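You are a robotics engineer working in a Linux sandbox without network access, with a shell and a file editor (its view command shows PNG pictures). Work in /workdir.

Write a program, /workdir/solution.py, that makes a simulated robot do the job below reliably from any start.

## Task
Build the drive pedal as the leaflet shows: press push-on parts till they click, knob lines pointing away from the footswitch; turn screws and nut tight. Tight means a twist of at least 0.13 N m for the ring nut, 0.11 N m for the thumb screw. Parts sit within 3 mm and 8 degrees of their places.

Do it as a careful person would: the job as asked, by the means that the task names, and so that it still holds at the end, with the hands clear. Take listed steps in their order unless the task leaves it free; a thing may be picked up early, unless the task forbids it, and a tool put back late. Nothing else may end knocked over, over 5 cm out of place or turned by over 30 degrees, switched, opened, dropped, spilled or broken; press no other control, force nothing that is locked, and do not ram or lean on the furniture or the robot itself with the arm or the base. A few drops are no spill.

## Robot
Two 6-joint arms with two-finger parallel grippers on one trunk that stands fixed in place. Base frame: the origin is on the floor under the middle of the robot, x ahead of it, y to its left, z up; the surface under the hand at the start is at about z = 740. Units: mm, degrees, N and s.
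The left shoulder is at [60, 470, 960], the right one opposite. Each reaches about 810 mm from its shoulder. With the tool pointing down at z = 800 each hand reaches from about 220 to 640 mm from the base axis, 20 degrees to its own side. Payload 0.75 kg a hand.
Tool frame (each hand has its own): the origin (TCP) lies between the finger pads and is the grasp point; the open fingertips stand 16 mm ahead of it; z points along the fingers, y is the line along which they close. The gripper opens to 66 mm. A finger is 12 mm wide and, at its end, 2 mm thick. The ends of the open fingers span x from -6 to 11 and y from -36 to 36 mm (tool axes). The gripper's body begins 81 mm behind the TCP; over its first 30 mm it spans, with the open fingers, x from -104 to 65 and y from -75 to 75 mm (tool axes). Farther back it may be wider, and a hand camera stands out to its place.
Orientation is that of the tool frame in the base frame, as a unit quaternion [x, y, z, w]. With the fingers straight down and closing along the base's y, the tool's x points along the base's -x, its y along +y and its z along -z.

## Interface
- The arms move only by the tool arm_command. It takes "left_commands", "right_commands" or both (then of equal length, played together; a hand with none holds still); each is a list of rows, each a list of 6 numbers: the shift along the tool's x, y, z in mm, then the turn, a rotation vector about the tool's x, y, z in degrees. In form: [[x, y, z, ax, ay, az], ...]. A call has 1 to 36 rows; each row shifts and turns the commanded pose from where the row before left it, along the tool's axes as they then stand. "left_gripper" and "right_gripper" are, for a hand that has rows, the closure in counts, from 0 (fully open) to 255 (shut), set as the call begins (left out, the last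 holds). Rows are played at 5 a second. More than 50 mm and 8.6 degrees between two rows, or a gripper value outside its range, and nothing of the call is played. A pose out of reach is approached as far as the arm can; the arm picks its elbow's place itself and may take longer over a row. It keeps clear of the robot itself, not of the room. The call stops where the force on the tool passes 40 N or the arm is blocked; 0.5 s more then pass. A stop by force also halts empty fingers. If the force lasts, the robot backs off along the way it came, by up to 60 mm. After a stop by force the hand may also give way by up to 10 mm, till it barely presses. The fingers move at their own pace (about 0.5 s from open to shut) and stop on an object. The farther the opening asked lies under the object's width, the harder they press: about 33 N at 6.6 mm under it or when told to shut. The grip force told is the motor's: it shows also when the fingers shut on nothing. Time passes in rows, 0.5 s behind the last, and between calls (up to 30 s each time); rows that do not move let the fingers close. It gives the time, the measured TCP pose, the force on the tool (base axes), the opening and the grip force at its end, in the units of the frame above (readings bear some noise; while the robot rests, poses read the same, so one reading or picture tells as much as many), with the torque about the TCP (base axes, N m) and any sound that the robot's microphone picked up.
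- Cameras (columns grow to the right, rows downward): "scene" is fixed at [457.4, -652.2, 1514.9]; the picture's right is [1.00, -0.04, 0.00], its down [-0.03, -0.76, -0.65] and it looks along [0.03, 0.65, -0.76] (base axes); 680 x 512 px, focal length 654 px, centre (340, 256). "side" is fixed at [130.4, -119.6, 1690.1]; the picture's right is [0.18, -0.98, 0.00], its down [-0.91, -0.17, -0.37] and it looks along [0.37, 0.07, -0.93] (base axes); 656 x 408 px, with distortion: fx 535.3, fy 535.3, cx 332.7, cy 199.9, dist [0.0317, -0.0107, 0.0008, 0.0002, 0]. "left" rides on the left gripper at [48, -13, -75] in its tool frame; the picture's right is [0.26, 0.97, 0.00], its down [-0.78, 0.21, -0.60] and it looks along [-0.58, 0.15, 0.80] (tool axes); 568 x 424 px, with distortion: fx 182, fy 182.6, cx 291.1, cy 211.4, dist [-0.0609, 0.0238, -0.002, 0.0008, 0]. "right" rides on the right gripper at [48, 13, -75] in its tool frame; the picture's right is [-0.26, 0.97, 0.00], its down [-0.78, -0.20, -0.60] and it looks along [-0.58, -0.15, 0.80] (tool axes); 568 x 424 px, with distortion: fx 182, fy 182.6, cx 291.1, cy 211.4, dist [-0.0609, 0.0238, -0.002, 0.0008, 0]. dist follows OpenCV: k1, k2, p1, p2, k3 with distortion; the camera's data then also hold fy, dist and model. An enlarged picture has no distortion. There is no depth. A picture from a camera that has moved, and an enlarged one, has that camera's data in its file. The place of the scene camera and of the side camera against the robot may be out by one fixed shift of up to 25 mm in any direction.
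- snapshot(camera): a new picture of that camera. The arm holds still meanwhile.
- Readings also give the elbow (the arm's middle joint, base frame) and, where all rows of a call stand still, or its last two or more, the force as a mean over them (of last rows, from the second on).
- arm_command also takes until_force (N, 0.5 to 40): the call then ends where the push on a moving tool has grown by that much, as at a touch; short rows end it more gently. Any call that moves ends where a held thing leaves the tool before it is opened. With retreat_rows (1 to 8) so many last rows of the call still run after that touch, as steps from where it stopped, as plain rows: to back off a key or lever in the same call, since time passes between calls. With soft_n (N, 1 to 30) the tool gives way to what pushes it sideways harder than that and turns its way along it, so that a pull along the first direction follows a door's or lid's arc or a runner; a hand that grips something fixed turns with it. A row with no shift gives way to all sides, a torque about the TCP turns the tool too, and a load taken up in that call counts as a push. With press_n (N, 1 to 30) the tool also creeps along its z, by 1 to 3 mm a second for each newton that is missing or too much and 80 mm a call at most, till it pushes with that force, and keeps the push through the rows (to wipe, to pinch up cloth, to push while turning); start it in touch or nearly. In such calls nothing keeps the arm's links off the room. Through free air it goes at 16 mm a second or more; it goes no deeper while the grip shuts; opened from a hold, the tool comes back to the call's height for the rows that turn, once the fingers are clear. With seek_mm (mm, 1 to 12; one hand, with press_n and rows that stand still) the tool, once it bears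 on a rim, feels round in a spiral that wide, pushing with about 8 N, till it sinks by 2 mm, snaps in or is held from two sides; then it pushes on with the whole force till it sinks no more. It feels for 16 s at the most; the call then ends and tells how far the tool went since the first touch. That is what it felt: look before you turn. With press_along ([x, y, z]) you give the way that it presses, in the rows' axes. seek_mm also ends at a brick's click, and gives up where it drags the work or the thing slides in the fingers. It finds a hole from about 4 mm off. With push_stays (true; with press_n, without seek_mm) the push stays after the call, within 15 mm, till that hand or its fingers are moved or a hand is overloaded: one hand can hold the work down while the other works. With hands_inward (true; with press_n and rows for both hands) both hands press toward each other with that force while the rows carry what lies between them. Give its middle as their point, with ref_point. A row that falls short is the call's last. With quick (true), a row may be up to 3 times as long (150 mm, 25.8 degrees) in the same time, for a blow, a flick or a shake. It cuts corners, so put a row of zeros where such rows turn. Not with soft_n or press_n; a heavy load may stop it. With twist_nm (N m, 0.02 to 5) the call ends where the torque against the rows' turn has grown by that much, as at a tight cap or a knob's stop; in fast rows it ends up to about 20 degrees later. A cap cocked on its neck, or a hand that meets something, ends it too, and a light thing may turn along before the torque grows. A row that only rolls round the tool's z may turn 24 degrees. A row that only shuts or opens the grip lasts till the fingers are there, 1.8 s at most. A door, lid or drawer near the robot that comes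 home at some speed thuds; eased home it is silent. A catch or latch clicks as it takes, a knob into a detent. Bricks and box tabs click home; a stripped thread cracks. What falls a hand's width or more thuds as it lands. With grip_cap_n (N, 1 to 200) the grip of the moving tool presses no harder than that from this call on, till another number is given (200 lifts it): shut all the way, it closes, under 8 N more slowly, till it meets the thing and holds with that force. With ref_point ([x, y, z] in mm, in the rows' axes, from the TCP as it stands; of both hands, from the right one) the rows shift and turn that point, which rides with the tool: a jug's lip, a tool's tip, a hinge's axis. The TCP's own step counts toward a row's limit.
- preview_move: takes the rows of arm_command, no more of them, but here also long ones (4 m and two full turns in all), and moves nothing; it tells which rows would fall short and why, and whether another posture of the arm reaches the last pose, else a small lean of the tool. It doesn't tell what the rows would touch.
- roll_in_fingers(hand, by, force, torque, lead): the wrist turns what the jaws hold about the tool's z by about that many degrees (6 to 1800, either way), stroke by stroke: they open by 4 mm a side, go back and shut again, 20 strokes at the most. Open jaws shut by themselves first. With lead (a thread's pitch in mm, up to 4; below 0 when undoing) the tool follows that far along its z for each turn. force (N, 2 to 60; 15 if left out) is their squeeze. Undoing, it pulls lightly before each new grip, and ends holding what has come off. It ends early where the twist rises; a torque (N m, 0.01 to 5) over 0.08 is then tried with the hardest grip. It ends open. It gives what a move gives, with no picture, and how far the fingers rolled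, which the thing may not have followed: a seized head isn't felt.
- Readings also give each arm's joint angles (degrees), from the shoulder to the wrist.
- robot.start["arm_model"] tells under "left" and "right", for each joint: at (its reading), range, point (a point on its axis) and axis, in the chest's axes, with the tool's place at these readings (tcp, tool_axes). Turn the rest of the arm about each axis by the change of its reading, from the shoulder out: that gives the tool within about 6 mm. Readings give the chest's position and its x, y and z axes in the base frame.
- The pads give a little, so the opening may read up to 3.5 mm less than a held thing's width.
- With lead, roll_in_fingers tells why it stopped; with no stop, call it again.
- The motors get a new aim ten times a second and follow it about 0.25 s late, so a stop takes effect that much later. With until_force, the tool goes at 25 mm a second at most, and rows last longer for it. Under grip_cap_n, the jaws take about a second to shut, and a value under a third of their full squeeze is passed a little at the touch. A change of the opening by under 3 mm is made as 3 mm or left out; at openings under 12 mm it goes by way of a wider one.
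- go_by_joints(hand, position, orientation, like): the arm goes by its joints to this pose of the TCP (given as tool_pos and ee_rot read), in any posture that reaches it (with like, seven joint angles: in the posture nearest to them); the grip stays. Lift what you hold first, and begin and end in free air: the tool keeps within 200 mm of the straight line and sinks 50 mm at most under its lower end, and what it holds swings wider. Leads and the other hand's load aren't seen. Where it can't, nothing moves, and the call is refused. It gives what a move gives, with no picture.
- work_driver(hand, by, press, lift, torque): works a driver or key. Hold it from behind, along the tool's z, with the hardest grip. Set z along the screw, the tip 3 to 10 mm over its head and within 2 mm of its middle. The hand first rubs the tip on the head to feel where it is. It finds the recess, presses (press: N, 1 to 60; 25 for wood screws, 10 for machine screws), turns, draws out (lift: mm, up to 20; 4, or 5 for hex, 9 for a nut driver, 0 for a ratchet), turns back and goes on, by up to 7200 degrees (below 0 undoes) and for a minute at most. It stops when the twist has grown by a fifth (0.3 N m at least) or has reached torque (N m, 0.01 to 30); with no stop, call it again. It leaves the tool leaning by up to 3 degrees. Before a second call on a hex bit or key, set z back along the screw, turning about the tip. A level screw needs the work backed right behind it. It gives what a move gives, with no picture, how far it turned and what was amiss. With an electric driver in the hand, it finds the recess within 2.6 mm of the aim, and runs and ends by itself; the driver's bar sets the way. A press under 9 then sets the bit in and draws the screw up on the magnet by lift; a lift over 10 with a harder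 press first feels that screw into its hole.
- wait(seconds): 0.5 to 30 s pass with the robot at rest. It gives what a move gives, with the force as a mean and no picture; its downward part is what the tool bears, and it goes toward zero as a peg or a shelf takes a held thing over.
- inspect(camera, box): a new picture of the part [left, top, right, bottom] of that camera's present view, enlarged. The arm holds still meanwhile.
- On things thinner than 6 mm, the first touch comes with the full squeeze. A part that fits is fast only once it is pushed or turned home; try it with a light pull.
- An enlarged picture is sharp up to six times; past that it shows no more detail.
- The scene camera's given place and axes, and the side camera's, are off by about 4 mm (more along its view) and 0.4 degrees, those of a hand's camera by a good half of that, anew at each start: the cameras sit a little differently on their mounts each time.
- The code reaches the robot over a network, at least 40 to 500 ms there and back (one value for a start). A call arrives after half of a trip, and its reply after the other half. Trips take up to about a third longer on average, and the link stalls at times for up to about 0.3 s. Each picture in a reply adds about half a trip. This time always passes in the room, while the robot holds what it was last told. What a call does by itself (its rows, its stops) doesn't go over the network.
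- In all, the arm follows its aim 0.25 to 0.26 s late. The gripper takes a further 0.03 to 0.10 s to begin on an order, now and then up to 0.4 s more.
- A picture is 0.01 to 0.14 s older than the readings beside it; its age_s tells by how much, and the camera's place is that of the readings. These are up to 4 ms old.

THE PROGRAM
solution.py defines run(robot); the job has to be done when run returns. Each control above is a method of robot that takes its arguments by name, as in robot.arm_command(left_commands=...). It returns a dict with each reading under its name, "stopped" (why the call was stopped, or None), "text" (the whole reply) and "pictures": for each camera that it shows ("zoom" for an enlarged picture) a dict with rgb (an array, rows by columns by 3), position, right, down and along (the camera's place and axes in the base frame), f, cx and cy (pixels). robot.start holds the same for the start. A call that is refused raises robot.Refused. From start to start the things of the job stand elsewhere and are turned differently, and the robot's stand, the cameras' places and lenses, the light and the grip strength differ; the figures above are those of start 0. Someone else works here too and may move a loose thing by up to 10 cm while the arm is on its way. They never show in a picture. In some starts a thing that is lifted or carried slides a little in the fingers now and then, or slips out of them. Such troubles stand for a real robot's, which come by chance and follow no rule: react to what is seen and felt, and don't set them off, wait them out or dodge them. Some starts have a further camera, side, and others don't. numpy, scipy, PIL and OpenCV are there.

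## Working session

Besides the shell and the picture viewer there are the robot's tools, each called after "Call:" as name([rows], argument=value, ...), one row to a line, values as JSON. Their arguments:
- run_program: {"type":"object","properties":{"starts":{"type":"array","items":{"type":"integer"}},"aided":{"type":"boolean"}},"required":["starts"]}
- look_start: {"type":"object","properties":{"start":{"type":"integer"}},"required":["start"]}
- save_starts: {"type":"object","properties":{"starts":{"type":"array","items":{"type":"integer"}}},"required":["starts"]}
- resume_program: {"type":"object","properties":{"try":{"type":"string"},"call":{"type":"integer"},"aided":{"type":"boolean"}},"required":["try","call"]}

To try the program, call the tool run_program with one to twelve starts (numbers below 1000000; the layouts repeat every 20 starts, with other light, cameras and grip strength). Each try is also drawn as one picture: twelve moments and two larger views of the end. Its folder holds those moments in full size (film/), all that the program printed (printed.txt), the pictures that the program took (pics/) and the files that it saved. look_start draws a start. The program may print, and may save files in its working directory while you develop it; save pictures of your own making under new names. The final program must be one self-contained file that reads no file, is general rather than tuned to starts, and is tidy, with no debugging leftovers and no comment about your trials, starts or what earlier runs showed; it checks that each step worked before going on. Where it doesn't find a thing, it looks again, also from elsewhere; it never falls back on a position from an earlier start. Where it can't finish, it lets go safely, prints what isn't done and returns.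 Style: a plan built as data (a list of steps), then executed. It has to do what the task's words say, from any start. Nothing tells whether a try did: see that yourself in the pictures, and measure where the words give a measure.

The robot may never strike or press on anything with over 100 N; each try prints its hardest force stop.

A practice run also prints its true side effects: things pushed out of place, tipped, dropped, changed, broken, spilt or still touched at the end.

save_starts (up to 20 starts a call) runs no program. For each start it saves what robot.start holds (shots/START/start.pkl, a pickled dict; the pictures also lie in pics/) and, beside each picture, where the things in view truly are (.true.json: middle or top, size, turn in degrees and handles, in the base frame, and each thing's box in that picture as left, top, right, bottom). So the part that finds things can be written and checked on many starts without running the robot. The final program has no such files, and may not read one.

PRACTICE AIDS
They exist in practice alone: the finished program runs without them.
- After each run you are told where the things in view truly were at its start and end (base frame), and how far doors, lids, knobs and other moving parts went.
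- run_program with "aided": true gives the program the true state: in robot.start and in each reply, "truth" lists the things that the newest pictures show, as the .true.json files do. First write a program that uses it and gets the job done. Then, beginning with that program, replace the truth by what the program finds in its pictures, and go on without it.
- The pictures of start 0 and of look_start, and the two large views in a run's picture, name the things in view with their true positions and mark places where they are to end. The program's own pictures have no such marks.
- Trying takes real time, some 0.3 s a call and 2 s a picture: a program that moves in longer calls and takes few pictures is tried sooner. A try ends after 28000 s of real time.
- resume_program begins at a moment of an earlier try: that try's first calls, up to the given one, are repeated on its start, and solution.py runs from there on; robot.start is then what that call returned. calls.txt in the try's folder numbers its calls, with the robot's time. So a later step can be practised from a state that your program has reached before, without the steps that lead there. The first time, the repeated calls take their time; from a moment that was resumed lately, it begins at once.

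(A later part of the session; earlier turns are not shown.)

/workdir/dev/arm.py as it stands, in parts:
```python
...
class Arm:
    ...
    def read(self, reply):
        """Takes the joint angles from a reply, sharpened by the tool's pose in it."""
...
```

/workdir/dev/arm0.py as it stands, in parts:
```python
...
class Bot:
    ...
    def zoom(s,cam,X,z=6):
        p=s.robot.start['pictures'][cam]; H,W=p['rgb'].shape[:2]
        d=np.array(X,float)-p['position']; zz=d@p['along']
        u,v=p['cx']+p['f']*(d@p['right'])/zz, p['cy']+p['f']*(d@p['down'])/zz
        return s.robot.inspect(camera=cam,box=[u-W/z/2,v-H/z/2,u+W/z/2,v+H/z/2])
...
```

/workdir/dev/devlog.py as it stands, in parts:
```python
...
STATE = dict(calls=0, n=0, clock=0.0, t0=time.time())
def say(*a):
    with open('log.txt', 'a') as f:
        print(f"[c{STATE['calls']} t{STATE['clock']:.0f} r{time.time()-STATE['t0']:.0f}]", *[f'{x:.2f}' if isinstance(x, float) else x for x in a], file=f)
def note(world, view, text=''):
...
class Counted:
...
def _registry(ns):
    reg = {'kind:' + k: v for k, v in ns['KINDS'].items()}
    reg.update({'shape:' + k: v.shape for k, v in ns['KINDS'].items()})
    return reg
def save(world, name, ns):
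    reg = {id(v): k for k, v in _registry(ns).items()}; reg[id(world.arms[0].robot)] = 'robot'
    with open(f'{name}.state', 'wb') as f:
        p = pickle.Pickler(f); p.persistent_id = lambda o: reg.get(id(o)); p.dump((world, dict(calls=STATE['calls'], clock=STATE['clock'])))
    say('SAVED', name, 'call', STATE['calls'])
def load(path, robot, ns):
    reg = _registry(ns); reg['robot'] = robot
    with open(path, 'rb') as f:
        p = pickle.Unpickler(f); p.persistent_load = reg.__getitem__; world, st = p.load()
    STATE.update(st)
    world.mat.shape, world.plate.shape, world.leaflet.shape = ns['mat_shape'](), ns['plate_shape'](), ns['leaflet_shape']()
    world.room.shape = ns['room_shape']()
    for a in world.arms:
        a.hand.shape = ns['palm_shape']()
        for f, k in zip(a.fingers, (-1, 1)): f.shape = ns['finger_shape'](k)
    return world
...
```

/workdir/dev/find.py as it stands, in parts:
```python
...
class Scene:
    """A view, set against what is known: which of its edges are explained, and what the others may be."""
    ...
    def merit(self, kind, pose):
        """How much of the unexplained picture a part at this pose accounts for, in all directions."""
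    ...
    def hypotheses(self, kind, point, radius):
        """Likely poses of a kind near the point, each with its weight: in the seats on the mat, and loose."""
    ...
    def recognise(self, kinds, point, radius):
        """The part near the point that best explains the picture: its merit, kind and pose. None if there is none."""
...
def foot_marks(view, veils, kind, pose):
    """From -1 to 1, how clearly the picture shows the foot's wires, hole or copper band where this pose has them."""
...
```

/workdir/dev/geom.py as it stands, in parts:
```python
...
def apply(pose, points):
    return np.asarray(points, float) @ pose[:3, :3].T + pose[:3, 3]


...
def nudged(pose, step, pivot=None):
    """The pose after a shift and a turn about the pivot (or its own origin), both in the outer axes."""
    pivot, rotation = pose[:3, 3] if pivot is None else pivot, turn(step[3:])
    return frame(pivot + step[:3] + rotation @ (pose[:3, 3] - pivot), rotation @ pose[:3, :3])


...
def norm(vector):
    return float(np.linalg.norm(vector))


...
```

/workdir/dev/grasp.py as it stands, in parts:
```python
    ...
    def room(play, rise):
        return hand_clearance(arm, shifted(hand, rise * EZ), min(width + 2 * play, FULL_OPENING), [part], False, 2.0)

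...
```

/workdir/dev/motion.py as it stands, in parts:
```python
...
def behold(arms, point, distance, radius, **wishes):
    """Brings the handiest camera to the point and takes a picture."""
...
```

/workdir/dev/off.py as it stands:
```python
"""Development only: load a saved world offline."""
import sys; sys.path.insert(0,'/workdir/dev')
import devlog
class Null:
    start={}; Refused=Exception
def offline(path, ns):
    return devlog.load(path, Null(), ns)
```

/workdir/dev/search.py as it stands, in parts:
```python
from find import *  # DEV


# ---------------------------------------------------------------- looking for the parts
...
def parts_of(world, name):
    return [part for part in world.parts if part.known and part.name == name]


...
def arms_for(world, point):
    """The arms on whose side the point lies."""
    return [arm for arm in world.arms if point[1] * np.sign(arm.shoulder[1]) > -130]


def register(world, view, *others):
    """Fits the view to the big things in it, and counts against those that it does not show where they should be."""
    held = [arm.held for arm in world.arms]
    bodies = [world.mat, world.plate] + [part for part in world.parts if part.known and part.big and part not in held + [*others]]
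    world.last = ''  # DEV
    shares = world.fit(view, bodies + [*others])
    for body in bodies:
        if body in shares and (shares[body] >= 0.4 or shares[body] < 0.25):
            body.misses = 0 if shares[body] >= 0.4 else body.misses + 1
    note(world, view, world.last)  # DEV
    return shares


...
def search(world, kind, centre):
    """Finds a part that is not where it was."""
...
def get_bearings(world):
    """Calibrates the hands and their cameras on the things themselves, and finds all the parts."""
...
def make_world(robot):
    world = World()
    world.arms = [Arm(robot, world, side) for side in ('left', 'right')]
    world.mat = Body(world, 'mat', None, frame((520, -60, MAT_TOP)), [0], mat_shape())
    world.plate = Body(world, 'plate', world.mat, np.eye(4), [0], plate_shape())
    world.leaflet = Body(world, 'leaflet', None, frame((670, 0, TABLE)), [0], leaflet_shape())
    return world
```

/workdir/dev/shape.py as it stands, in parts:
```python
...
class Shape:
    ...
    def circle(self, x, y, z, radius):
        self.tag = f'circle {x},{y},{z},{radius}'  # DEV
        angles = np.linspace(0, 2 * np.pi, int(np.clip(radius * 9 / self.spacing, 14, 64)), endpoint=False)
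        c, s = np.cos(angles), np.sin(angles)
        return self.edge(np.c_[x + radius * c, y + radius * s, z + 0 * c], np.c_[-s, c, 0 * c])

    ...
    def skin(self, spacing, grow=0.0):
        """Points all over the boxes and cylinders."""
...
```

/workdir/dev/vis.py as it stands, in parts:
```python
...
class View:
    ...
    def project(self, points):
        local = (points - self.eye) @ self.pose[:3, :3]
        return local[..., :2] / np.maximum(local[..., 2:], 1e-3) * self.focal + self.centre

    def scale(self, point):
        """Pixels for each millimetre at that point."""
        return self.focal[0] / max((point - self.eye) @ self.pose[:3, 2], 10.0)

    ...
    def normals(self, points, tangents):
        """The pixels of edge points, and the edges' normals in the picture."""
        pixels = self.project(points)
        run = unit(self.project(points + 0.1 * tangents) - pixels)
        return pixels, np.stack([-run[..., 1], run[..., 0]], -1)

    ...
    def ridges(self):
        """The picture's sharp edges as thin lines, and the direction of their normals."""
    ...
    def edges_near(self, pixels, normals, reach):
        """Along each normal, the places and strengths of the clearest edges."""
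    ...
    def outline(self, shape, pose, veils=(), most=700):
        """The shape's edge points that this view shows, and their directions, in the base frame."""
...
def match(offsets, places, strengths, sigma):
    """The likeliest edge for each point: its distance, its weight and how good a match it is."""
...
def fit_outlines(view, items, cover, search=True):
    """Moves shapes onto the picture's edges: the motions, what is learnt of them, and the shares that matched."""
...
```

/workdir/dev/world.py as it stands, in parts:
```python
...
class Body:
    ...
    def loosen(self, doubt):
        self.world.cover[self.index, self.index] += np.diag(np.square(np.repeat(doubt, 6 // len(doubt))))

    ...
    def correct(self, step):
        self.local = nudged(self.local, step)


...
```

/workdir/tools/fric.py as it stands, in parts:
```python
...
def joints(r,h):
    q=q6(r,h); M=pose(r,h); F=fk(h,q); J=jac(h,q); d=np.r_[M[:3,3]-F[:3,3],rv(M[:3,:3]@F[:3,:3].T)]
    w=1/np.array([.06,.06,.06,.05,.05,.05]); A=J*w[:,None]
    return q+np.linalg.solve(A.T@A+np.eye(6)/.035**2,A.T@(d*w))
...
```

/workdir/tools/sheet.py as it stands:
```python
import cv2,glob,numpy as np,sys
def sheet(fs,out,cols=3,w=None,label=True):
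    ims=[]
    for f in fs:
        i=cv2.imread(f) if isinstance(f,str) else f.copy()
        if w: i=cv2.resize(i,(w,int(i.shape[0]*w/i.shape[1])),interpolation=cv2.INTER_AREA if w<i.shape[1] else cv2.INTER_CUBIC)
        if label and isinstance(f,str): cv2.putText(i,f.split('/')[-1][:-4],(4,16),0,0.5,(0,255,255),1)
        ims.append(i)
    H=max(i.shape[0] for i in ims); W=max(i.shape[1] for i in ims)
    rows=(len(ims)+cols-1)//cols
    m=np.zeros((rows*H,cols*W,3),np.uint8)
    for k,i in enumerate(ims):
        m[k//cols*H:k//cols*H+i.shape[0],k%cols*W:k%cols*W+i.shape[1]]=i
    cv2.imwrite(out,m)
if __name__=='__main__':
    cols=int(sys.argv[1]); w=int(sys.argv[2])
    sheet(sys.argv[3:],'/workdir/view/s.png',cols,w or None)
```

Call:
run_program(starts=[0,2,5])

```text
start 0: the program crashed; ended at 759 s after 277 calls; force stops 0; side effects: none; picture: runs/033_start0/film.png
truly, at the start (base frame, mm): block battery middle [395.0, 115.0, 753.0], turned -48.0 degrees; circuit board middle [530.0, 126.0, 781.0], turned -90.0 degrees; pedal shell middle [530.0, 40.0, 766.0], turned -90.0 degrees; nylon washer middle [545.0, -150.0, 758.0], turned -90.0 degrees; transistor middle [543.0, -234.0, 753.0], turned -134.0 degrees; transistor middle [674.0, -281.0, 745.0], turned -11.0 degrees; transistor middle [559.0, -126.0, 753.0], turned 75.0 degrees; blue capacitor middle [533.0, -165.0, 754.0], turned -156.0 degrees; yellow capacitor middle [615.0, -282.0, 766.0], turned -90.0 degrees; red lamp middle [585.0, -308.0, 753.0], turned 54.0 degrees; ring nut middle [545.0, -205.0, 761.0], turned -90.0 degrees; footswitch cap middle [402.0, -141.0, 751.0], turned 76.0 degrees; pointer knob middle [509.0, -202.0, 757.0], turned -177.0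 degrees; pointer knob middle [424.0, -260.0, 757.0], turned 173.0 degrees; pointer knob middle [465.0, -331.0, 757.0], turned -53.0 degrees; thumb screw middle [587.0, -228.0, 757.0], turned 124.0 degrees
truly, at the end (base frame, mm): block battery middle [307.0, -145.0, 764.0], turned -89.0 degrees; circuit board middle [385.0, -143.0, 786.0], turned -89.0 degrees; pedal shell middle [368.0, -43.0, 766.0], turned -89.0 degrees; nylon washer middle [387.0, -232.0, 758.0], turned -89.0 degrees; transistor middle [389.0, -313.0, 754.0], turned 46.0 degrees; transistor middle [674.0, -281.0, 745.0], turned -11.0 degrees; transistor middle [400.0, -205.0, 754.0], turned 76.0 degrees; blue capacitor middle [377.0, -247.0, 754.0], turned 25.0 degrees; yellow capacitor middle [460.0, -363.0, 766.0], turned -88.0 degrees; red lamp middle [434.0, -386.0, 753.0], turned 55.0 degrees; ring nut middle [388.0, -287.0, 761.0], turned -88.0 degrees; footswitch cap middle [293.0, -250.0, 755.0], turned -40.0 degrees; pointer knob middle [352.0, -285.0, 757.0], turned -176.0 degrees; pointer knob middle [269.0, -345.0, 757.0], turned 175.0 degrees; pointer knob middle [312.0, -415.0, 757.0], turned -51.0 degrees; thumb screw middle [432.0, -308.0, 757.0], turned 127.0 degrees
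Traceback (most recent call last):
  File "solution.py", line 10, in run
    fit_part(w,seat)
    ~~~~~~~~^^^^^^^^
  File "/workdir/dev/build.py", line 41, in fit_part
    part, move = fetch(part, [base.pose @ frame(seat.place)])
                 ~~~~~^^^^^^^^^^^^^^^^^^^^^^^^^^^^^^^^^^^^^^^
  File "/workdir/dev/grasp.py", line 258, in fetch
    take(part, move)
    ~~~~^^^^^^^^^^^^
  File "/workdir/dev/grasp.py", line 189, in take
    raise Trouble(f'the {part.name} is not where it was')
arm.Trouble: the transistor is not where it was

start 2: the program crashed; ended at 511 s after 191 calls; force stops 0; side effects: none; picture: runs/033_start2/film.png
truly, at the start (base frame, mm): block battery middle [446.0, 149.0, 757.0], turned 34.0 degrees; circuit board middle [530.0, 76.0, 781.0], turned -90.0 degrees; pedal shell middle [530.0, -10.0, 766.0], turned -90.0 degrees; nylon washer middle [545.0, -200.0, 758.0], turned -90.0 degrees; transistor middle [660.0, -333.0, 745.0], turned 166.0 degrees; transistor middle [643.0, -191.0, 753.0], turned 128.0 degrees; transistor middle [541.0, -225.0, 753.0], turned 84.0 degrees; blue capacitor middle [658.0, -256.0, 745.0], turned 104.0 degrees; yellow capacitor middle [615.0, -332.0, 766.0], turned -90.0 degrees; red lamp middle [581.0, -335.0, 753.0], turned 39.0 degrees; ring nut middle [545.0, -255.0, 761.0], turned -90.0 degrees; footswitch cap middle [386.0, -270.0, 746.0], turned -167.0 degrees; pointer knob middle [500.0, -208.0, 757.0], turned -175.0 degrees; pointer knob middle [513.0, -356.0, 757.0], turned 154.0 degrees; pointer knob middle [458.0, -419.0, 748.0], turned 149.0 degrees; thumb screw middle [686.0, -273.0, 748.0], turned -149.0 degrees
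truly, at the end (base frame, mm): block battery middle [311.0, 117.0, 757.0], turned 30.0 degrees; circuit board middle [389.0, 37.0, 781.0], turned -95.0 degrees; pedal shell middle [380.0, -49.0, 766.0], turned -94.0 degrees; nylon washer middle [380.0, -239.0, 758.0], turned -94.0 degrees; transistor middle [660.0, -333.0, 745.0], turned 166.0 degrees; transistor middle [285.0, -267.0, 754.0], turned -5.0 degrees; transistor middle [374.0, -262.0, 754.0], turned 79.0 degrees; blue capacitor middle [658.0, -256.0, 745.0], turned 104.0 degrees; yellow capacitor middle [440.0, -376.0, 766.0], turned -94.0 degrees; red lamp middle [411.0, -373.0, 753.0], turned 35.0 degrees; ring nut middle [376.0, -294.0, 761.0], turned -94.0 degrees; footswitch cap middle [259.0, -383.0, 760.0], turned 147.0 degrees; pointer knob middle [334.0, -244.0, 757.0], turned -179.0 degrees; pointer knob middle [338.0, -393.0, 757.0], turned 150.0 degrees; pointer knob middle [281.0, -326.0, 757.0], turned -110.0 degrees; thumb screw middle [686.0, -273.0, 748.0], turned -149.0 degrees
Traceback (most recent call last):
  File "solution.py", line 10, in run
    fit_part(w,seat)
    ~~~~~~~~^^^^^^^^
  File "/workdir/dev/build.py", line 41, in fit_part
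    part, move = fetch(part, [base.pose @ frame(seat.place)])
                 ~~~~~^^^^^^^^^^^^^^^^^^^^^^^^^^^^^^^^^^^^^^^
  File "/workdir/dev/grasp.py", line 257, in fetch
    move, final = route(part, seats, spin)
                  ~~~~~^^^^^^^^^^^^^^^^^^^
  File "/workdir/dev/grasp.py", line 157, in route
    for pose, cost in stopovers(part.world, part):
                      ~~~~~~~~~^^^^^^^^^^^^^^^^^^
  File "/workdir/dev/grasp.py", line 144, in stopovers
    places += free_places(world, part, [(np.array([x, y, level_at(world, x, y)]), abs(y) / 200) for x, y in MIDWAY], 1)
              ~~~~~~~~~~~^^^^^^^^^^^^^^^^^^^^^^^^^^^^^^^^^^^^^^^^^^^^^^^^^^^^^^^^^^^^^^^^^^^^^^^^^^^^^^^^^^^^^^^^^^^^^^
  File "/workdir/dev/grasp.py", line 130, in free_places
    room = gaps[skin[:, 2] > point[2] + 2].min() - part.shape.reach
           ~~~~~~~~~~~~~~~~~~~~~~~~~~~~~~~~~~~^^
ValueError: zero-size array to reduction operation minimum which has no identity

start 5: the program crashed; ended at 762 s after 270 calls; force stops 0; side effects: none; picture: runs/033_start5/film.png
truly, at the start (base frame, mm): block battery middle [416.0, 215.0, 757.0], turned -109.0 degrees; circuit board middle [530.0, 126.0, 781.0], turned -90.0 degrees; pedal shell middle [530.0, 40.0, 766.0], turned -90.0 degrees; nylon washer middle [545.0, -150.0, 758.0], turned -90.0 degrees; transistor middle [587.0, -117.0, 753.0], turned 159.0 degrees; transistor middle [637.0, -242.0, 753.0], turned 166.0 degrees; transistor middle [574.0, -253.0, 753.0], turned -160.0 degrees; blue capacitor middle [640.0, -276.0, 754.0], turned 101.0 degrees; yellow capacitor middle [569.0, -288.0, 754.0], turned 150.0 degrees; red lamp middle [641.0, -326.0, 753.0], turned 32.0 degrees; ring nut middle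 [545.0, -205.0, 761.0], turned -90.0 degrees; footswitch cap middle [445.0, -223.0, 755.0], turned 122.0 degrees; pointer knob middle [359.0, -88.0, 748.0], turned -179.0 degrees; pointer knob middle [378.0, -295.0, 748.0], turned 140.0 degrees; pointer knob middle [496.0, -285.0, 757.0], turned -128.0 degrees; thumb screw middle [679.0, -256.0, 748.0], turned -13.0 degrees
truly, at the end (base frame, mm): block battery middle [311.0, -143.0, 764.0], turned -90.0 degrees; circuit board middle [374.0, 44.0, 781.0], turned -90.0 degrees; pedal shell middle [373.0, -43.0, 766.0], turned -89.0 degrees; nylon washer middle [390.0, -233.0, 758.0], turned -89.0 degrees; transistor middle [433.0, -200.0, 754.0], turned -20.0 degrees; transistor middle [488.0, -322.0, 754.0], turned -11.0 degrees; transistor middle [426.0, -333.0, 754.0], turned 21.0 degrees; blue capacitor middle [287.0, -406.0, 754.0], turned 2.0 degrees; yellow capacitor middle [420.0, -371.0, 754.0], turned -28.0 degrees; red lamp middle [288.0, -359.0, 753.0], turned 1.0 degrees; ring nut middle [391.0, -287.0, 761.0], turned -89.0 degrees; footswitch cap middle [291.0, -307.0, 755.0], turned 123.0 degrees; pointer knob middle [344.0, -264.0, 757.0], turned 2.0 degrees; pointer knob middle [296.0, -235.0, 757.0], turned 109.0 degrees; pointer knob middle [343.0, -368.0, 757.0], turned -127.0 degrees; thumb screw middle [679.0, -256.0, 748.0], turned -13.0 degrees
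Traceback (most recent call last):
  File "solution.py", line 10, in run
    fit_part(w,seat)
    ~~~~~~~~^^^^^^^^
  File "/workdir/dev/build.py", line 41, in fit_part
    part, move = fetch(part, [base.pose @ frame(seat.place)])
                 ~~~~~^^^^^^^^^^^^^^^^^^^^^^^^^^^^^^^^^^^^^^^
  File "/workdir/dev/grasp.py", line 257, in fetch
    move, final = route(part, seats, spin)
                  ~~~~~^^^^^^^^^^^^^^^^^^^
  File "/workdir/dev/grasp.py", line 157, in route
    for pose, cost in stopovers(part.world, part):
                      ~~~~~~~~~^^^^^^^^^^^^^^^^^^
  File "/workdir/dev/grasp.py", line 144, in stopovers
    places += free_places(world, part, [(np.array([x, y, level_at(world, x, y)]), abs(y) / 200) for x, y in MIDWAY], 1)
              ~~~~~~~~~~~^^^^^^^^^^^^^^^^^^^^^^^^^^^^^^^^^^^^^^^^^^^^^^^^^^^^^^^^^^^^^^^^^^^^^^^^^^^^^^^^^^^^^^^^^^^^^^
  File "/workdir/dev/grasp.py", line 130, in free_places
    room = gaps[skin[:, 2] > point[2] + 2].min() - part.shape.reach
           ~~~~~~~~~~~~~~~~~~~~~~~~~~~~~~~~~~~^^
ValueError: zero-size array to reduction operation minimum which has no identity
```

```bash
cd /workdir; grep -v '\] v[0-9]' runs/033_start0/log.txt | cut -c1-170 | sed -n '/SAVED near/,$p' | head -60; tail -4 runs/033_start0/log.txt | cut -c1-200; for s in 0 2 5; do grep -E '\] mat|SAVED' runs/033_start$s/log.txt | cut -c1-120; done
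```

```text
[c196 t557 r629] SAVED near call 196
[c196 t557 r629] STEP 0 battery
[c200 t568 r638] direct battery 3.74
[c205 t587 r651] at grip battery [ 0.14  0.14 -0.68  0.38  0.11  0.49] cost 3.74 z [-0.   -0.64 -0.77] [ 0.01 -0.66 -0.75] [-0.   -0.61  9.08]
[c206 t589 r652] gap 25.00 26
[c208 t591 r656] in hand [-0.59 -0.07  0.41  0.01  1.5   0.11]
[c210 t599 r663] in hand [-0.06 -0.05  0.18 -0.04  0.07 -0.13]
[c213 t606 r668] lined up [0.2  0.14 0.1  0.31 0.2  0.16]
[c214 t606 r669] in hand [-0.07  0.02  0.11  0.01 -0.08  0.05]
[c216 t610 r672] lined up [-0.25  0.08  0.51  0.1   0.23 -0.14]
[c217 t614 r678] entered 0.90 [ 0.68 -1.45  0.9  -0.43 -0.   -0.15] F [0 3 6] model [-10  21  11]
[c218 t615 r683] laid 0.89 F [ 2 -2  7] model [-7 14 13]
[c220 t617 r689] in hand [-0.24  0.11  0.29  0.11 -0.15 -0.16]
[c220 t617 r689] down [ 0.64 -2.01  1.13 -0.63  0.27 -0.25]
[c223 t622 r695] END battery [ 0.79 -2.28 -0.91  0.11 -0.27  0.09]
[c223 t622 r695] SAVED s0 call 223
[c223 t622 r695] STEP 1 board
[c227 t632 r703] direct board 4.59
[c231 t652 r715] at grip board [-0.47  0.02 -0.82 -0.11 -0.1   0.03] cost 4.59 z [-0.32  0.56 -0.77] [-0.33  0.55 -0.77] [-50.61   2.78  12.17]
[c232 t653 r718] gap 16.80 18
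[c234 t656 r723] in hand [-0.31 -0.03  0.04 -0.    0.06  0.18]
[c236 t662 r730] in hand [-0.04 -0.01  0.02 -0.02 -0.12 -0.03]
[c242 t674 r743] lined up [ 0.32 -0.15 -0.16 -0.22  0.24  0.09]
[c243 t674 r744] in hand [-0.   -0.01  0.02  0.02 -0.05 -0.05]
[c245 t678 r747] lined up [ 0.35  0.21  0.09 -0.08 -0.08  0.24]
[c246 t681 r752] entered 7.60 [ 0.93  0.84  7.6   0.39 -0.09  0.27] F [-13 -13  19] model [-18 -14  27]
[c249 t684 r761] in hand [-0.04 -0.02 -0.15  0.31 -0.2  -0.03]
[c256 t697 r771] lined up [-0.   -0.19  0.17 -0.03 -0.06  0.03]
[c257 t697 r772] in hand [ 0.   -0.    0.03  0.07 -0.09  0.01]
[c264 t710 r782] lined up [ 0.11  0.24  0.34  0.26 -0.15 -0.24]
[c265 t713 r787] entered 0.90 [-0.05  0.53  0.9   0.29  0.06 -0.1 ] F [-8 -7  7] model [-18 -11  16]
[c266 t715 r792] laid 0.75 F [-5 -4 10] model [-15 -10  17]
[c268 t716 r797] in hand [ 0.01  0.   -0.01  0.01  0.01  0.04]
[c268 t716 r797] down [0.34 0.59 0.58 0.2  0.03 0.02]
[c271 t721 r804] END board [-0.04  0.28  0.54 -0.15  0.07 -0.04]
[c271 t721 r804] SAVED s1 call 271
[c271 t721 r804] STEP 2 transistor
[c275 t737 r817] direct transistor inf
[c275 t737 r828] by stopover 4.85
[c275 t737 r816] v109 r transistor:0.42/3.0 chi 31
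[c275 t737 r817] direct transistor inf
[c275 t737 r828] by stopover 4.85
[c277 t758 r841] v110 r transistor:0.37/5.3 chi 30
[c127 t366 r369] SAVED found call 127
[c196 t557 r629] mat [-0.66  1.53 -0.12  0.01 -0.01  0.88]
[c196 t557 r629] SAVED near call 196
[c223 t622 r695] SAVED s0 call 223
[c271 t721 r804] SAVED s1 call 271
[c103 t296 r367] SAVED found call 103
[c187 t500 r626] mat [ 1.54 -2.98 -0.03  0.02 -0.   -3.9 ]
[c187 t500 r626] SAVED near call 187
[c108 t329 r337] SAVED found call 108
[c231 t675 r707] mat [-0.45 -0.78 -0.02 -0.01 -0.01  0.2 ]
[c231 t675 r707] SAVED near call 231
[c266 t750 r778] SAVED s0 call 266
```

```bash
cd /workdir && tail -8 runs/033_start0/log.txt | cut -c1-200; python3 tools/sheet.py 3 1500 runs/033_start0/v0108.jpg runs/033_start0/v0109.jpg runs/033_start0/v0110.jpg;  grep -v '\] v[0-9]' runs/033_start5/log.txt | cut -c1-170 | sed -n '/SAVED near/,$p' | head -30
```

```text
[c271 t721 r804] END board [-0.04  0.28  0.54 -0.15  0.07 -0.04]
[c271 t721 r804] SAVED s1 call 271
[c271 t721 r804] STEP 2 transistor
[c273 t728 r809] v108 r transistor:0.45/3.7 chi 1
[c275 t737 r816] v109 r transistor:0.42/3.0 chi 31
[c275 t737 r817] direct transistor inf
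[c275 t737 r828] by stopover 4.85
[c277 t758 r841] v110 r transistor:0.37/5.3 chi 30
[c231 t675 r707] SAVED near call 231
[c231 t675 r707] STEP 0 battery
[c235 t686 r716] direct battery 3.85
[c241 t703 r727] at grip battery [-0.52  0.62 -0.32  0.01  0.13 -0.03] cost 3.85 z [-0.   -0.64 -0.77] [-0.   -0.65 -0.76] [-0.   -0.61  9.08]
[c242 t704 r729] gap 25.00 26
[c244 t707 r733] in hand [-0.36  0.03  0.25 -0.04  0.83  0.09]
[c246 t715 r740] in hand [ 0.01  0.02  0.02 -0.16  0.07 -0.18]
[c251 t725 r749] lined up [-0.01 -0.3   0.35  0.06 -0.03  0.19]
[c252 t725 r750] in hand [-0.1   0.08  0.19 -0.12 -0.05 -0.04]
[c259 t739 r760] lined up [-0.07 -0.53  0.3  -0.02  0.01  0.09]
[c260 t742 r765] entered 0.97 [ 0.77 -0.37  0.97 -0.19 -0.46 -0.01] F [-1  1  4] model [-16  28  15]
[c261 t744 r769] laid 0.65 F [-2  4  7] model [-11  21  16]
[c263 t745 r774] in hand [-0.05  0.04  0.07 -0.21  0.05 -0.15]
[c263 t745 r774] down [ 0.21 -0.22  0.7  -0.01 -0.31  0.  ]
[c266 t750 r778] END battery [ 0.76 -0.83 -0.8   0.23 -0.33 -0.09]
[c266 t750 r778] SAVED s0 call 266
[c266 t750 r778] STEP 1 board
[c270 t761 r786] direct board 6.79
```

View /workdir/view/s.png

```text
read_image /workdir/view/s.png failed: ret.returncode=1, ret.stderr=b'convert: the picture is 4500x1111 pixels; each side may be at most 4096\n'
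```

```bash
cd /workdir && python3 tools/sheet.py 3 600 runs/033_start0/v0108.jpg runs/033_start0/v0109.jpg runs/033_start0/v0110.jpg
```

```text
(no output)
```

View /workdir/view/s.png

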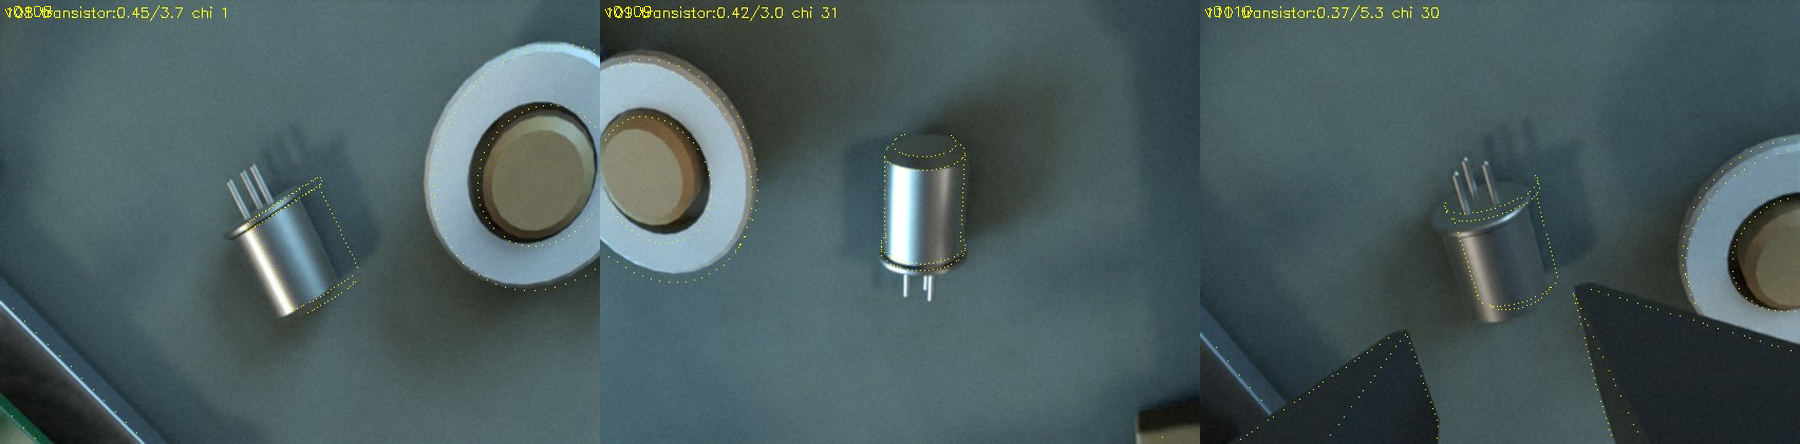

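```bash
cd /workdir && ls runs/033_start0/pics | tail -8; cat >> dev/off.py <<'E'


def view_of(w, ns, run, n, side=1, gap=None):
    """The View of picture n of a run, with the arm set to the readings that the picture's file implies."""
    import json, cv2, numpy as np
    arm = w.arms[side]
    d = json.load(open(f'/workdir/runs/{run}/pics/{n:03d}_zoom.json'))
    d['rgb'] = np.ascontiguousarray(cv2.imread(f'/workdir/runs/{run}/pics/{n:03d}_zoom.png')[..., ::-1])
    if not hasattr(arm, 'nominal'):
        start = json.load(open(f'/workdir/start0/pics/000_{arm.side}.json'))
        s = 1 if side else -1
        arm.nominal = ns['inverse'](ns['TIP']) @ ns['camera_pose'](dict(position=[48, 13 * s, -75], right=[-0.2588 * s, 0.9659, 0], down=[-0.776, -0.208 * s, -0.596], along=[-0.5757, -0.1543 * s, 0.803]))
    arm.joints.reading = ns['postures'](arm.shoulder, ns['camera_pose'](d) @ ns['inverse'](arm.nominal))
    arm.joints.correct(np.zeros(6))
    arm.hand.loosen([1.0, 0.3])
    return ns['View'](d, arm.camera)
E
cat > /tmp/t2.py <<'E'
import sys; sys.path.insert(0,'/workdir/dev')
import build as M, off, json, glob, time, os
from build import *
os.chdir('/workdir/view')
import glob
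ns=sorted(int(os.path.basename(f).split('_')[0]) for f in glob.glob('/workdir/runs/033_start0/pics/*zoom.png'))[-3:]
print(ns)
for n in ns:
    w=off.offline('/workdir/runs/033_start0/s1.state',vars(M))
    v=off.view_of(w,vars(M),'033_start0',n)
    part=min(parts_of(w,'transistor'),key=lambda p:norm(p.middle-(400,-205,754)))
    part.known=False
    sc=Scene(w,v); t=time.time()
    for pose,wt in sc.hypotheses(part.kind,part.middle,14):
        size=math.sqrt(part.shape.reach); cover=np.diag(np.square([0.35 * size, 0.35 * size, 2, 22 / size, 22 / size, 22 / size]))
        pivot=apply(pose,part.shape.middle)
        st,_,m=fit_outlines(v,[(part.shape,pose,pivot,sc.veils)],cover)
        pose=nudged(pose,st,pivot)
        print(n,apply(pose,part.shape.middle)-part.middle,pose[:3,2],m,round(sc.merit(part.kind,pose),2),foot_marks(v,sc.veils,part.kind,pose))
    print(time.time()-t, part.middle, part.pose[:3,2])
E
python3 /tmp/t2.py; grep -h -o 'transistor:[0-9.]*/[0-9.]*' runs/0[12]*/log.txt | cut -d: -f2 | cut -c1-3 | sort | uniq -c
```

```text
315_zoom.json
315_zoom.png
317_zoom.json
317_zoom.png
319_zoom.json
319_zoom.png
321_zoom.json
321_zoom.png
[317, 319, 321]
317 [ 0.84  4.2  -1.49] [-0.97  0.25 -0.02] [0.52] 0.21 1.0
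317 [-3.96  3.77 -1.46] [ 0.98 -0.16 -0.06] [0.4] 0.0 -1.0
317 [-2.34 -1.56  3.39] [-0.04  0.84 -0.55] [0.22] 0.0 -1.0
0.3206324577331543 [ 399.09 -209.28  755.49] [-0.97  0.24  0.08]
319 [-3.47  5.65 -0.67] [ 0.97 -0.25  0.02] [0.5] 0.22 -1.0
319 [ 0.9   4.5  -0.65] [-0.97  0.25  0.  ] [0.52] 0.26 1.0
319 [ 0.53  4.52 -1.33] [-0.92  0.28  0.28] [0.36] 0.11 0.0
0.30486512184143066 [ 399.09 -209.28  755.49] [-0.97  0.24  0.08]
321 [ 1.4   4.09 -0.59] [-0.97  0.25  0.01] [0.36] 0.12 1.0
321 [-0.08  4.42 -0.24] [-0.89  0.18  0.42] [0.23] -0.03 1.0
321 [-1.96 -0.73  0.24] [-0.22  0.84 -0.5 ] [0.24] -0.05 -1.0
0.29738855361938477 [ 399.09 -209.28  755.49] [-0.97  0.24  0.08]
```

```bash
cd /workdir && cat > /tmp/t3.py <<'E'
import sys; sys.path.insert(0,'/workdir/dev')
import build as M, off, json, glob, time, os
from build import *
os.chdir('/workdir/view')
ims=[]
for n in (317,319,321):
    w=off.offline('/workdir/runs/033_start0/s1.state',vars(M))
    v=off.view_of(w,vars(M),'033_start0',n)
    part=min(parts_of(w,'transistor'),key=lambda p:norm(p.middle-(400,-205,754)))
    part.known=False
    sc=Scene(w,v)
    m,k,pose=sc.recognise([part.kind],part.middle,14)
    pts,tan=v.outline(part.shape,pose)
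    pix,nor=v.normals(pts,tan)
    pl,st=v.edges_near(pix,nor,4)
    g,wt,top=match(np.zeros(len(pix)),pl,st,1.0)
    c=v.project(apply(pose,part.shape.middle)).astype(int)
    im=np.clip(255*(v.rgb/160.)**0.8,0,255).astype(np.uint8)[...,::-1].copy()
    thin,_=v.ridges()
    def crop(a): return cv2.resize(a[c[1]-100:c[1]+100,c[0]-100:c[0]+100],None,fx=3,fy=3,interpolation=cv2.INTER_NEAREST)
    a=crop(im); b=a.copy(); b[crop(thin.astype(np.uint8))>0]=(255,0,255)
    for p,t in zip(pix,top):
        q=((p-c+100+0.5)*3).astype(int); cv2.circle(b,tuple(map(int,q)),2,(0,int(255*t),int(255*(1-t))),-1)
    ims.append(np.vstack([a,b])); print(v.scale(part.middle),v.rgb.shape)
cv2.imwrite('s.png',np.hstack(ims))
E
python3 /tmp/t3.py
```

```text
8.215367858321992 (421, 568, 3)
8.286621425961622 (421, 568, 3)
9.319523372563156 (421, 568, 3)
```

View /workdir/view/s.png

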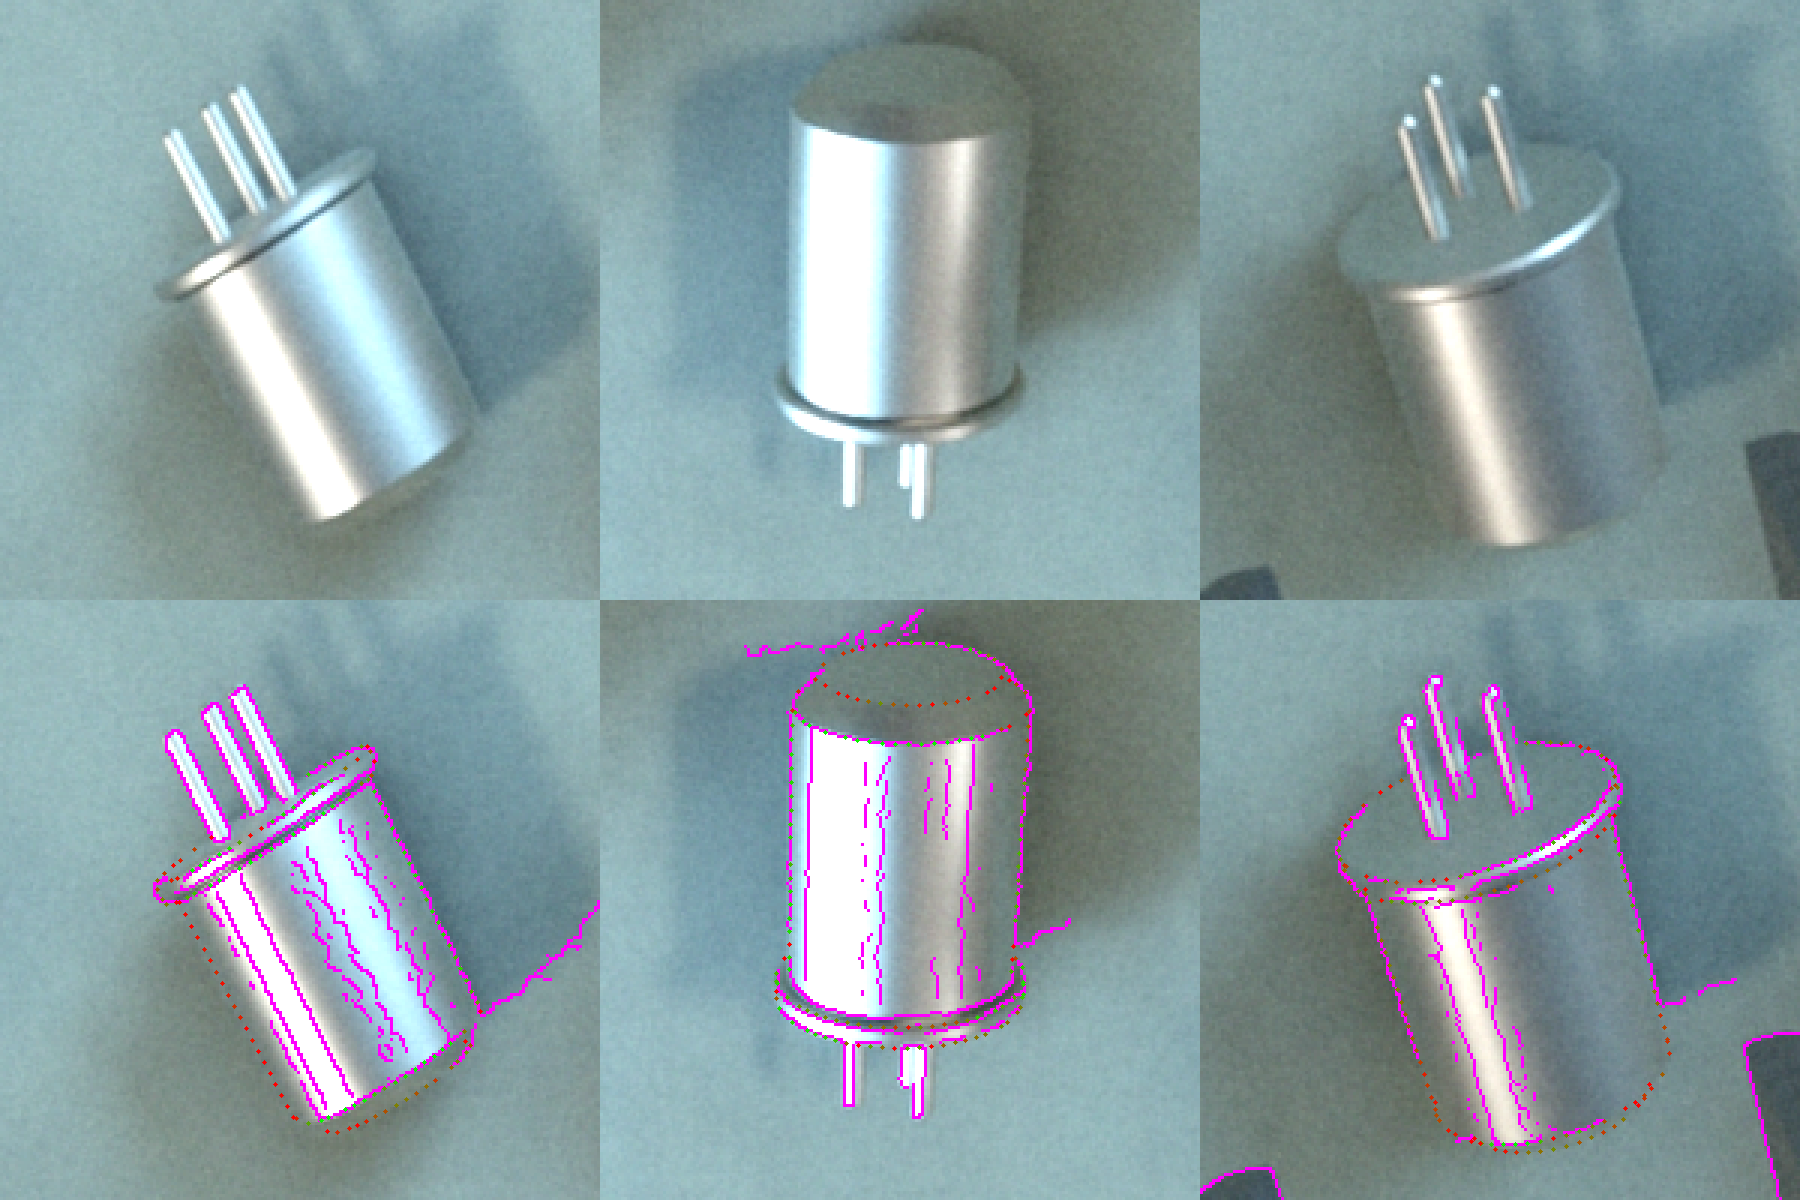

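```bash
cd /workdir && df -h . | tail -1 && du -sh runs && python3 - <<'E'
p='/workdir/dev/devlog.py'; s=open(p).read()
s+='''
def keep(world, view, others):
    """Saves the world and a view just before a fit, to be replayed offline by again()."""
    if STATE.get('offline'): return
    import find
    reg = {id(v): k for k, v in _registry(vars(find)).items()}; reg[id(world.arms[0].robot)] = 'robot'
    reg.update({id(a.lens['rgb']): 'lens' for a in world.arms}); reg[id(view.rgb)] = 'rgb'; reg[id(view.cache)] = 'cache'
    for b in world.bodies:
        if b.shape is not None and id(b.shape) not in reg: reg[id(b.shape)] = 'none'
    with open(f"k{STATE['n'] + 1:04d}.pkl", 'wb') as f:
        pickle.dump(cv2.imencode('.png', view.rgb)[1], f)
        p = pickle.Pickler(f); p.persistent_id = lambda o: reg.get(id(o)); p.dump((world, view, others))
def again(path, ns):
    STATE['offline'] = True
    with open(path, 'rb') as f:
        reg = _registry(ns); reg.update(robot=None, lens=np.zeros((424, 568, 3), np.uint8), rgb=cv2.imdecode(pickle.load(f), 1), cache={}, none=None)
        p = pickle.Unpickler(f); p.persistent_load = reg.__getitem__; world, view, others = p.load()
    _shapes(world, ns)
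    return world, view, others
'''
a=s.index("    world.mat.shape, world.plate.shape"); b=s.index("    return world\ndef force")
body=s[a:b]
s=s[:a]+"    _shapes(world, ns)\n"+s[b:]
s+='''_SHAPES = {}
def _shapes(world, ns):
    def get(name, *a): return _SHAPES.get((name, a)) or _SHAPES.setdefault((name, a), ns[name + '_shape'](*a))
    world.mat.shape, world.plate.shape, world.leaflet.shape, world.room.shape = get('mat'), get('plate'), get('leaflet'), get('room')
    for a in world.arms:
        a.hand.shape = get('palm')
        for f, k in zip(a.fingers, (-1, 1)): f.shape = get('finger', k)
'''
open(p,'w').write(s)
p='/workdir/dev/search.py'; s=open(p).read()
s=s.replace("    world.last = ''  # DEV\n","    world.last = ''  # DEV\n    devlog.keep(world, view, others) if others else None  # DEV\n")
s=s.replace("from find import *  # DEV\n","from find import *  # DEV\nimport devlog  # DEV\n")
open(p,'w').write(s)
p='/workdir/dev/grasp.py'; s=open(p).read()
s=s.replace("room = gaps[skin[:, 2] > point[2] + 2].min() - part.shape.reach","room = gaps[skin[:, 2] > point[2] + 2].min(initial=99) - part.shape.reach")
open(p,'w').write(s)
E
cat > solution.py <<'E'
import sys; sys.path.insert(0,'/workdir/dev')
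import build as M, devlog
from build import *
def run(robot):
    w=make_world(devlog.Counted(robot))
    get_bearings(w); devlog.save(w,'found',vars(M))
    rng=np.random.default_rng(1)
    for part in [p for p in w.parts if p.known and not p.big]:
        ways=[]
        for k in range(5 if part.name=='transistor' else 3):
            try:
                way=-EZ+0.6*rng.normal(size=3)*(1,1,0)*(k>0)
                view=behold(arms_for(w,part.middle),part.middle,125 if k%2==0 else 110,part.shape.reach+14,way=way,unlike=ways[-2:],but=[part])
            except Trouble as e:
                say(e); continue
            ways.append(part.middle-view.eye)
            devlog.keep(w,view,(part,)); note(w,view,'SET '+part.name+' '+str(w.parts.index(part)))
E
```

```text
/dev/vda        252G  3.3G   78G   5% /
1.5G	runs
```

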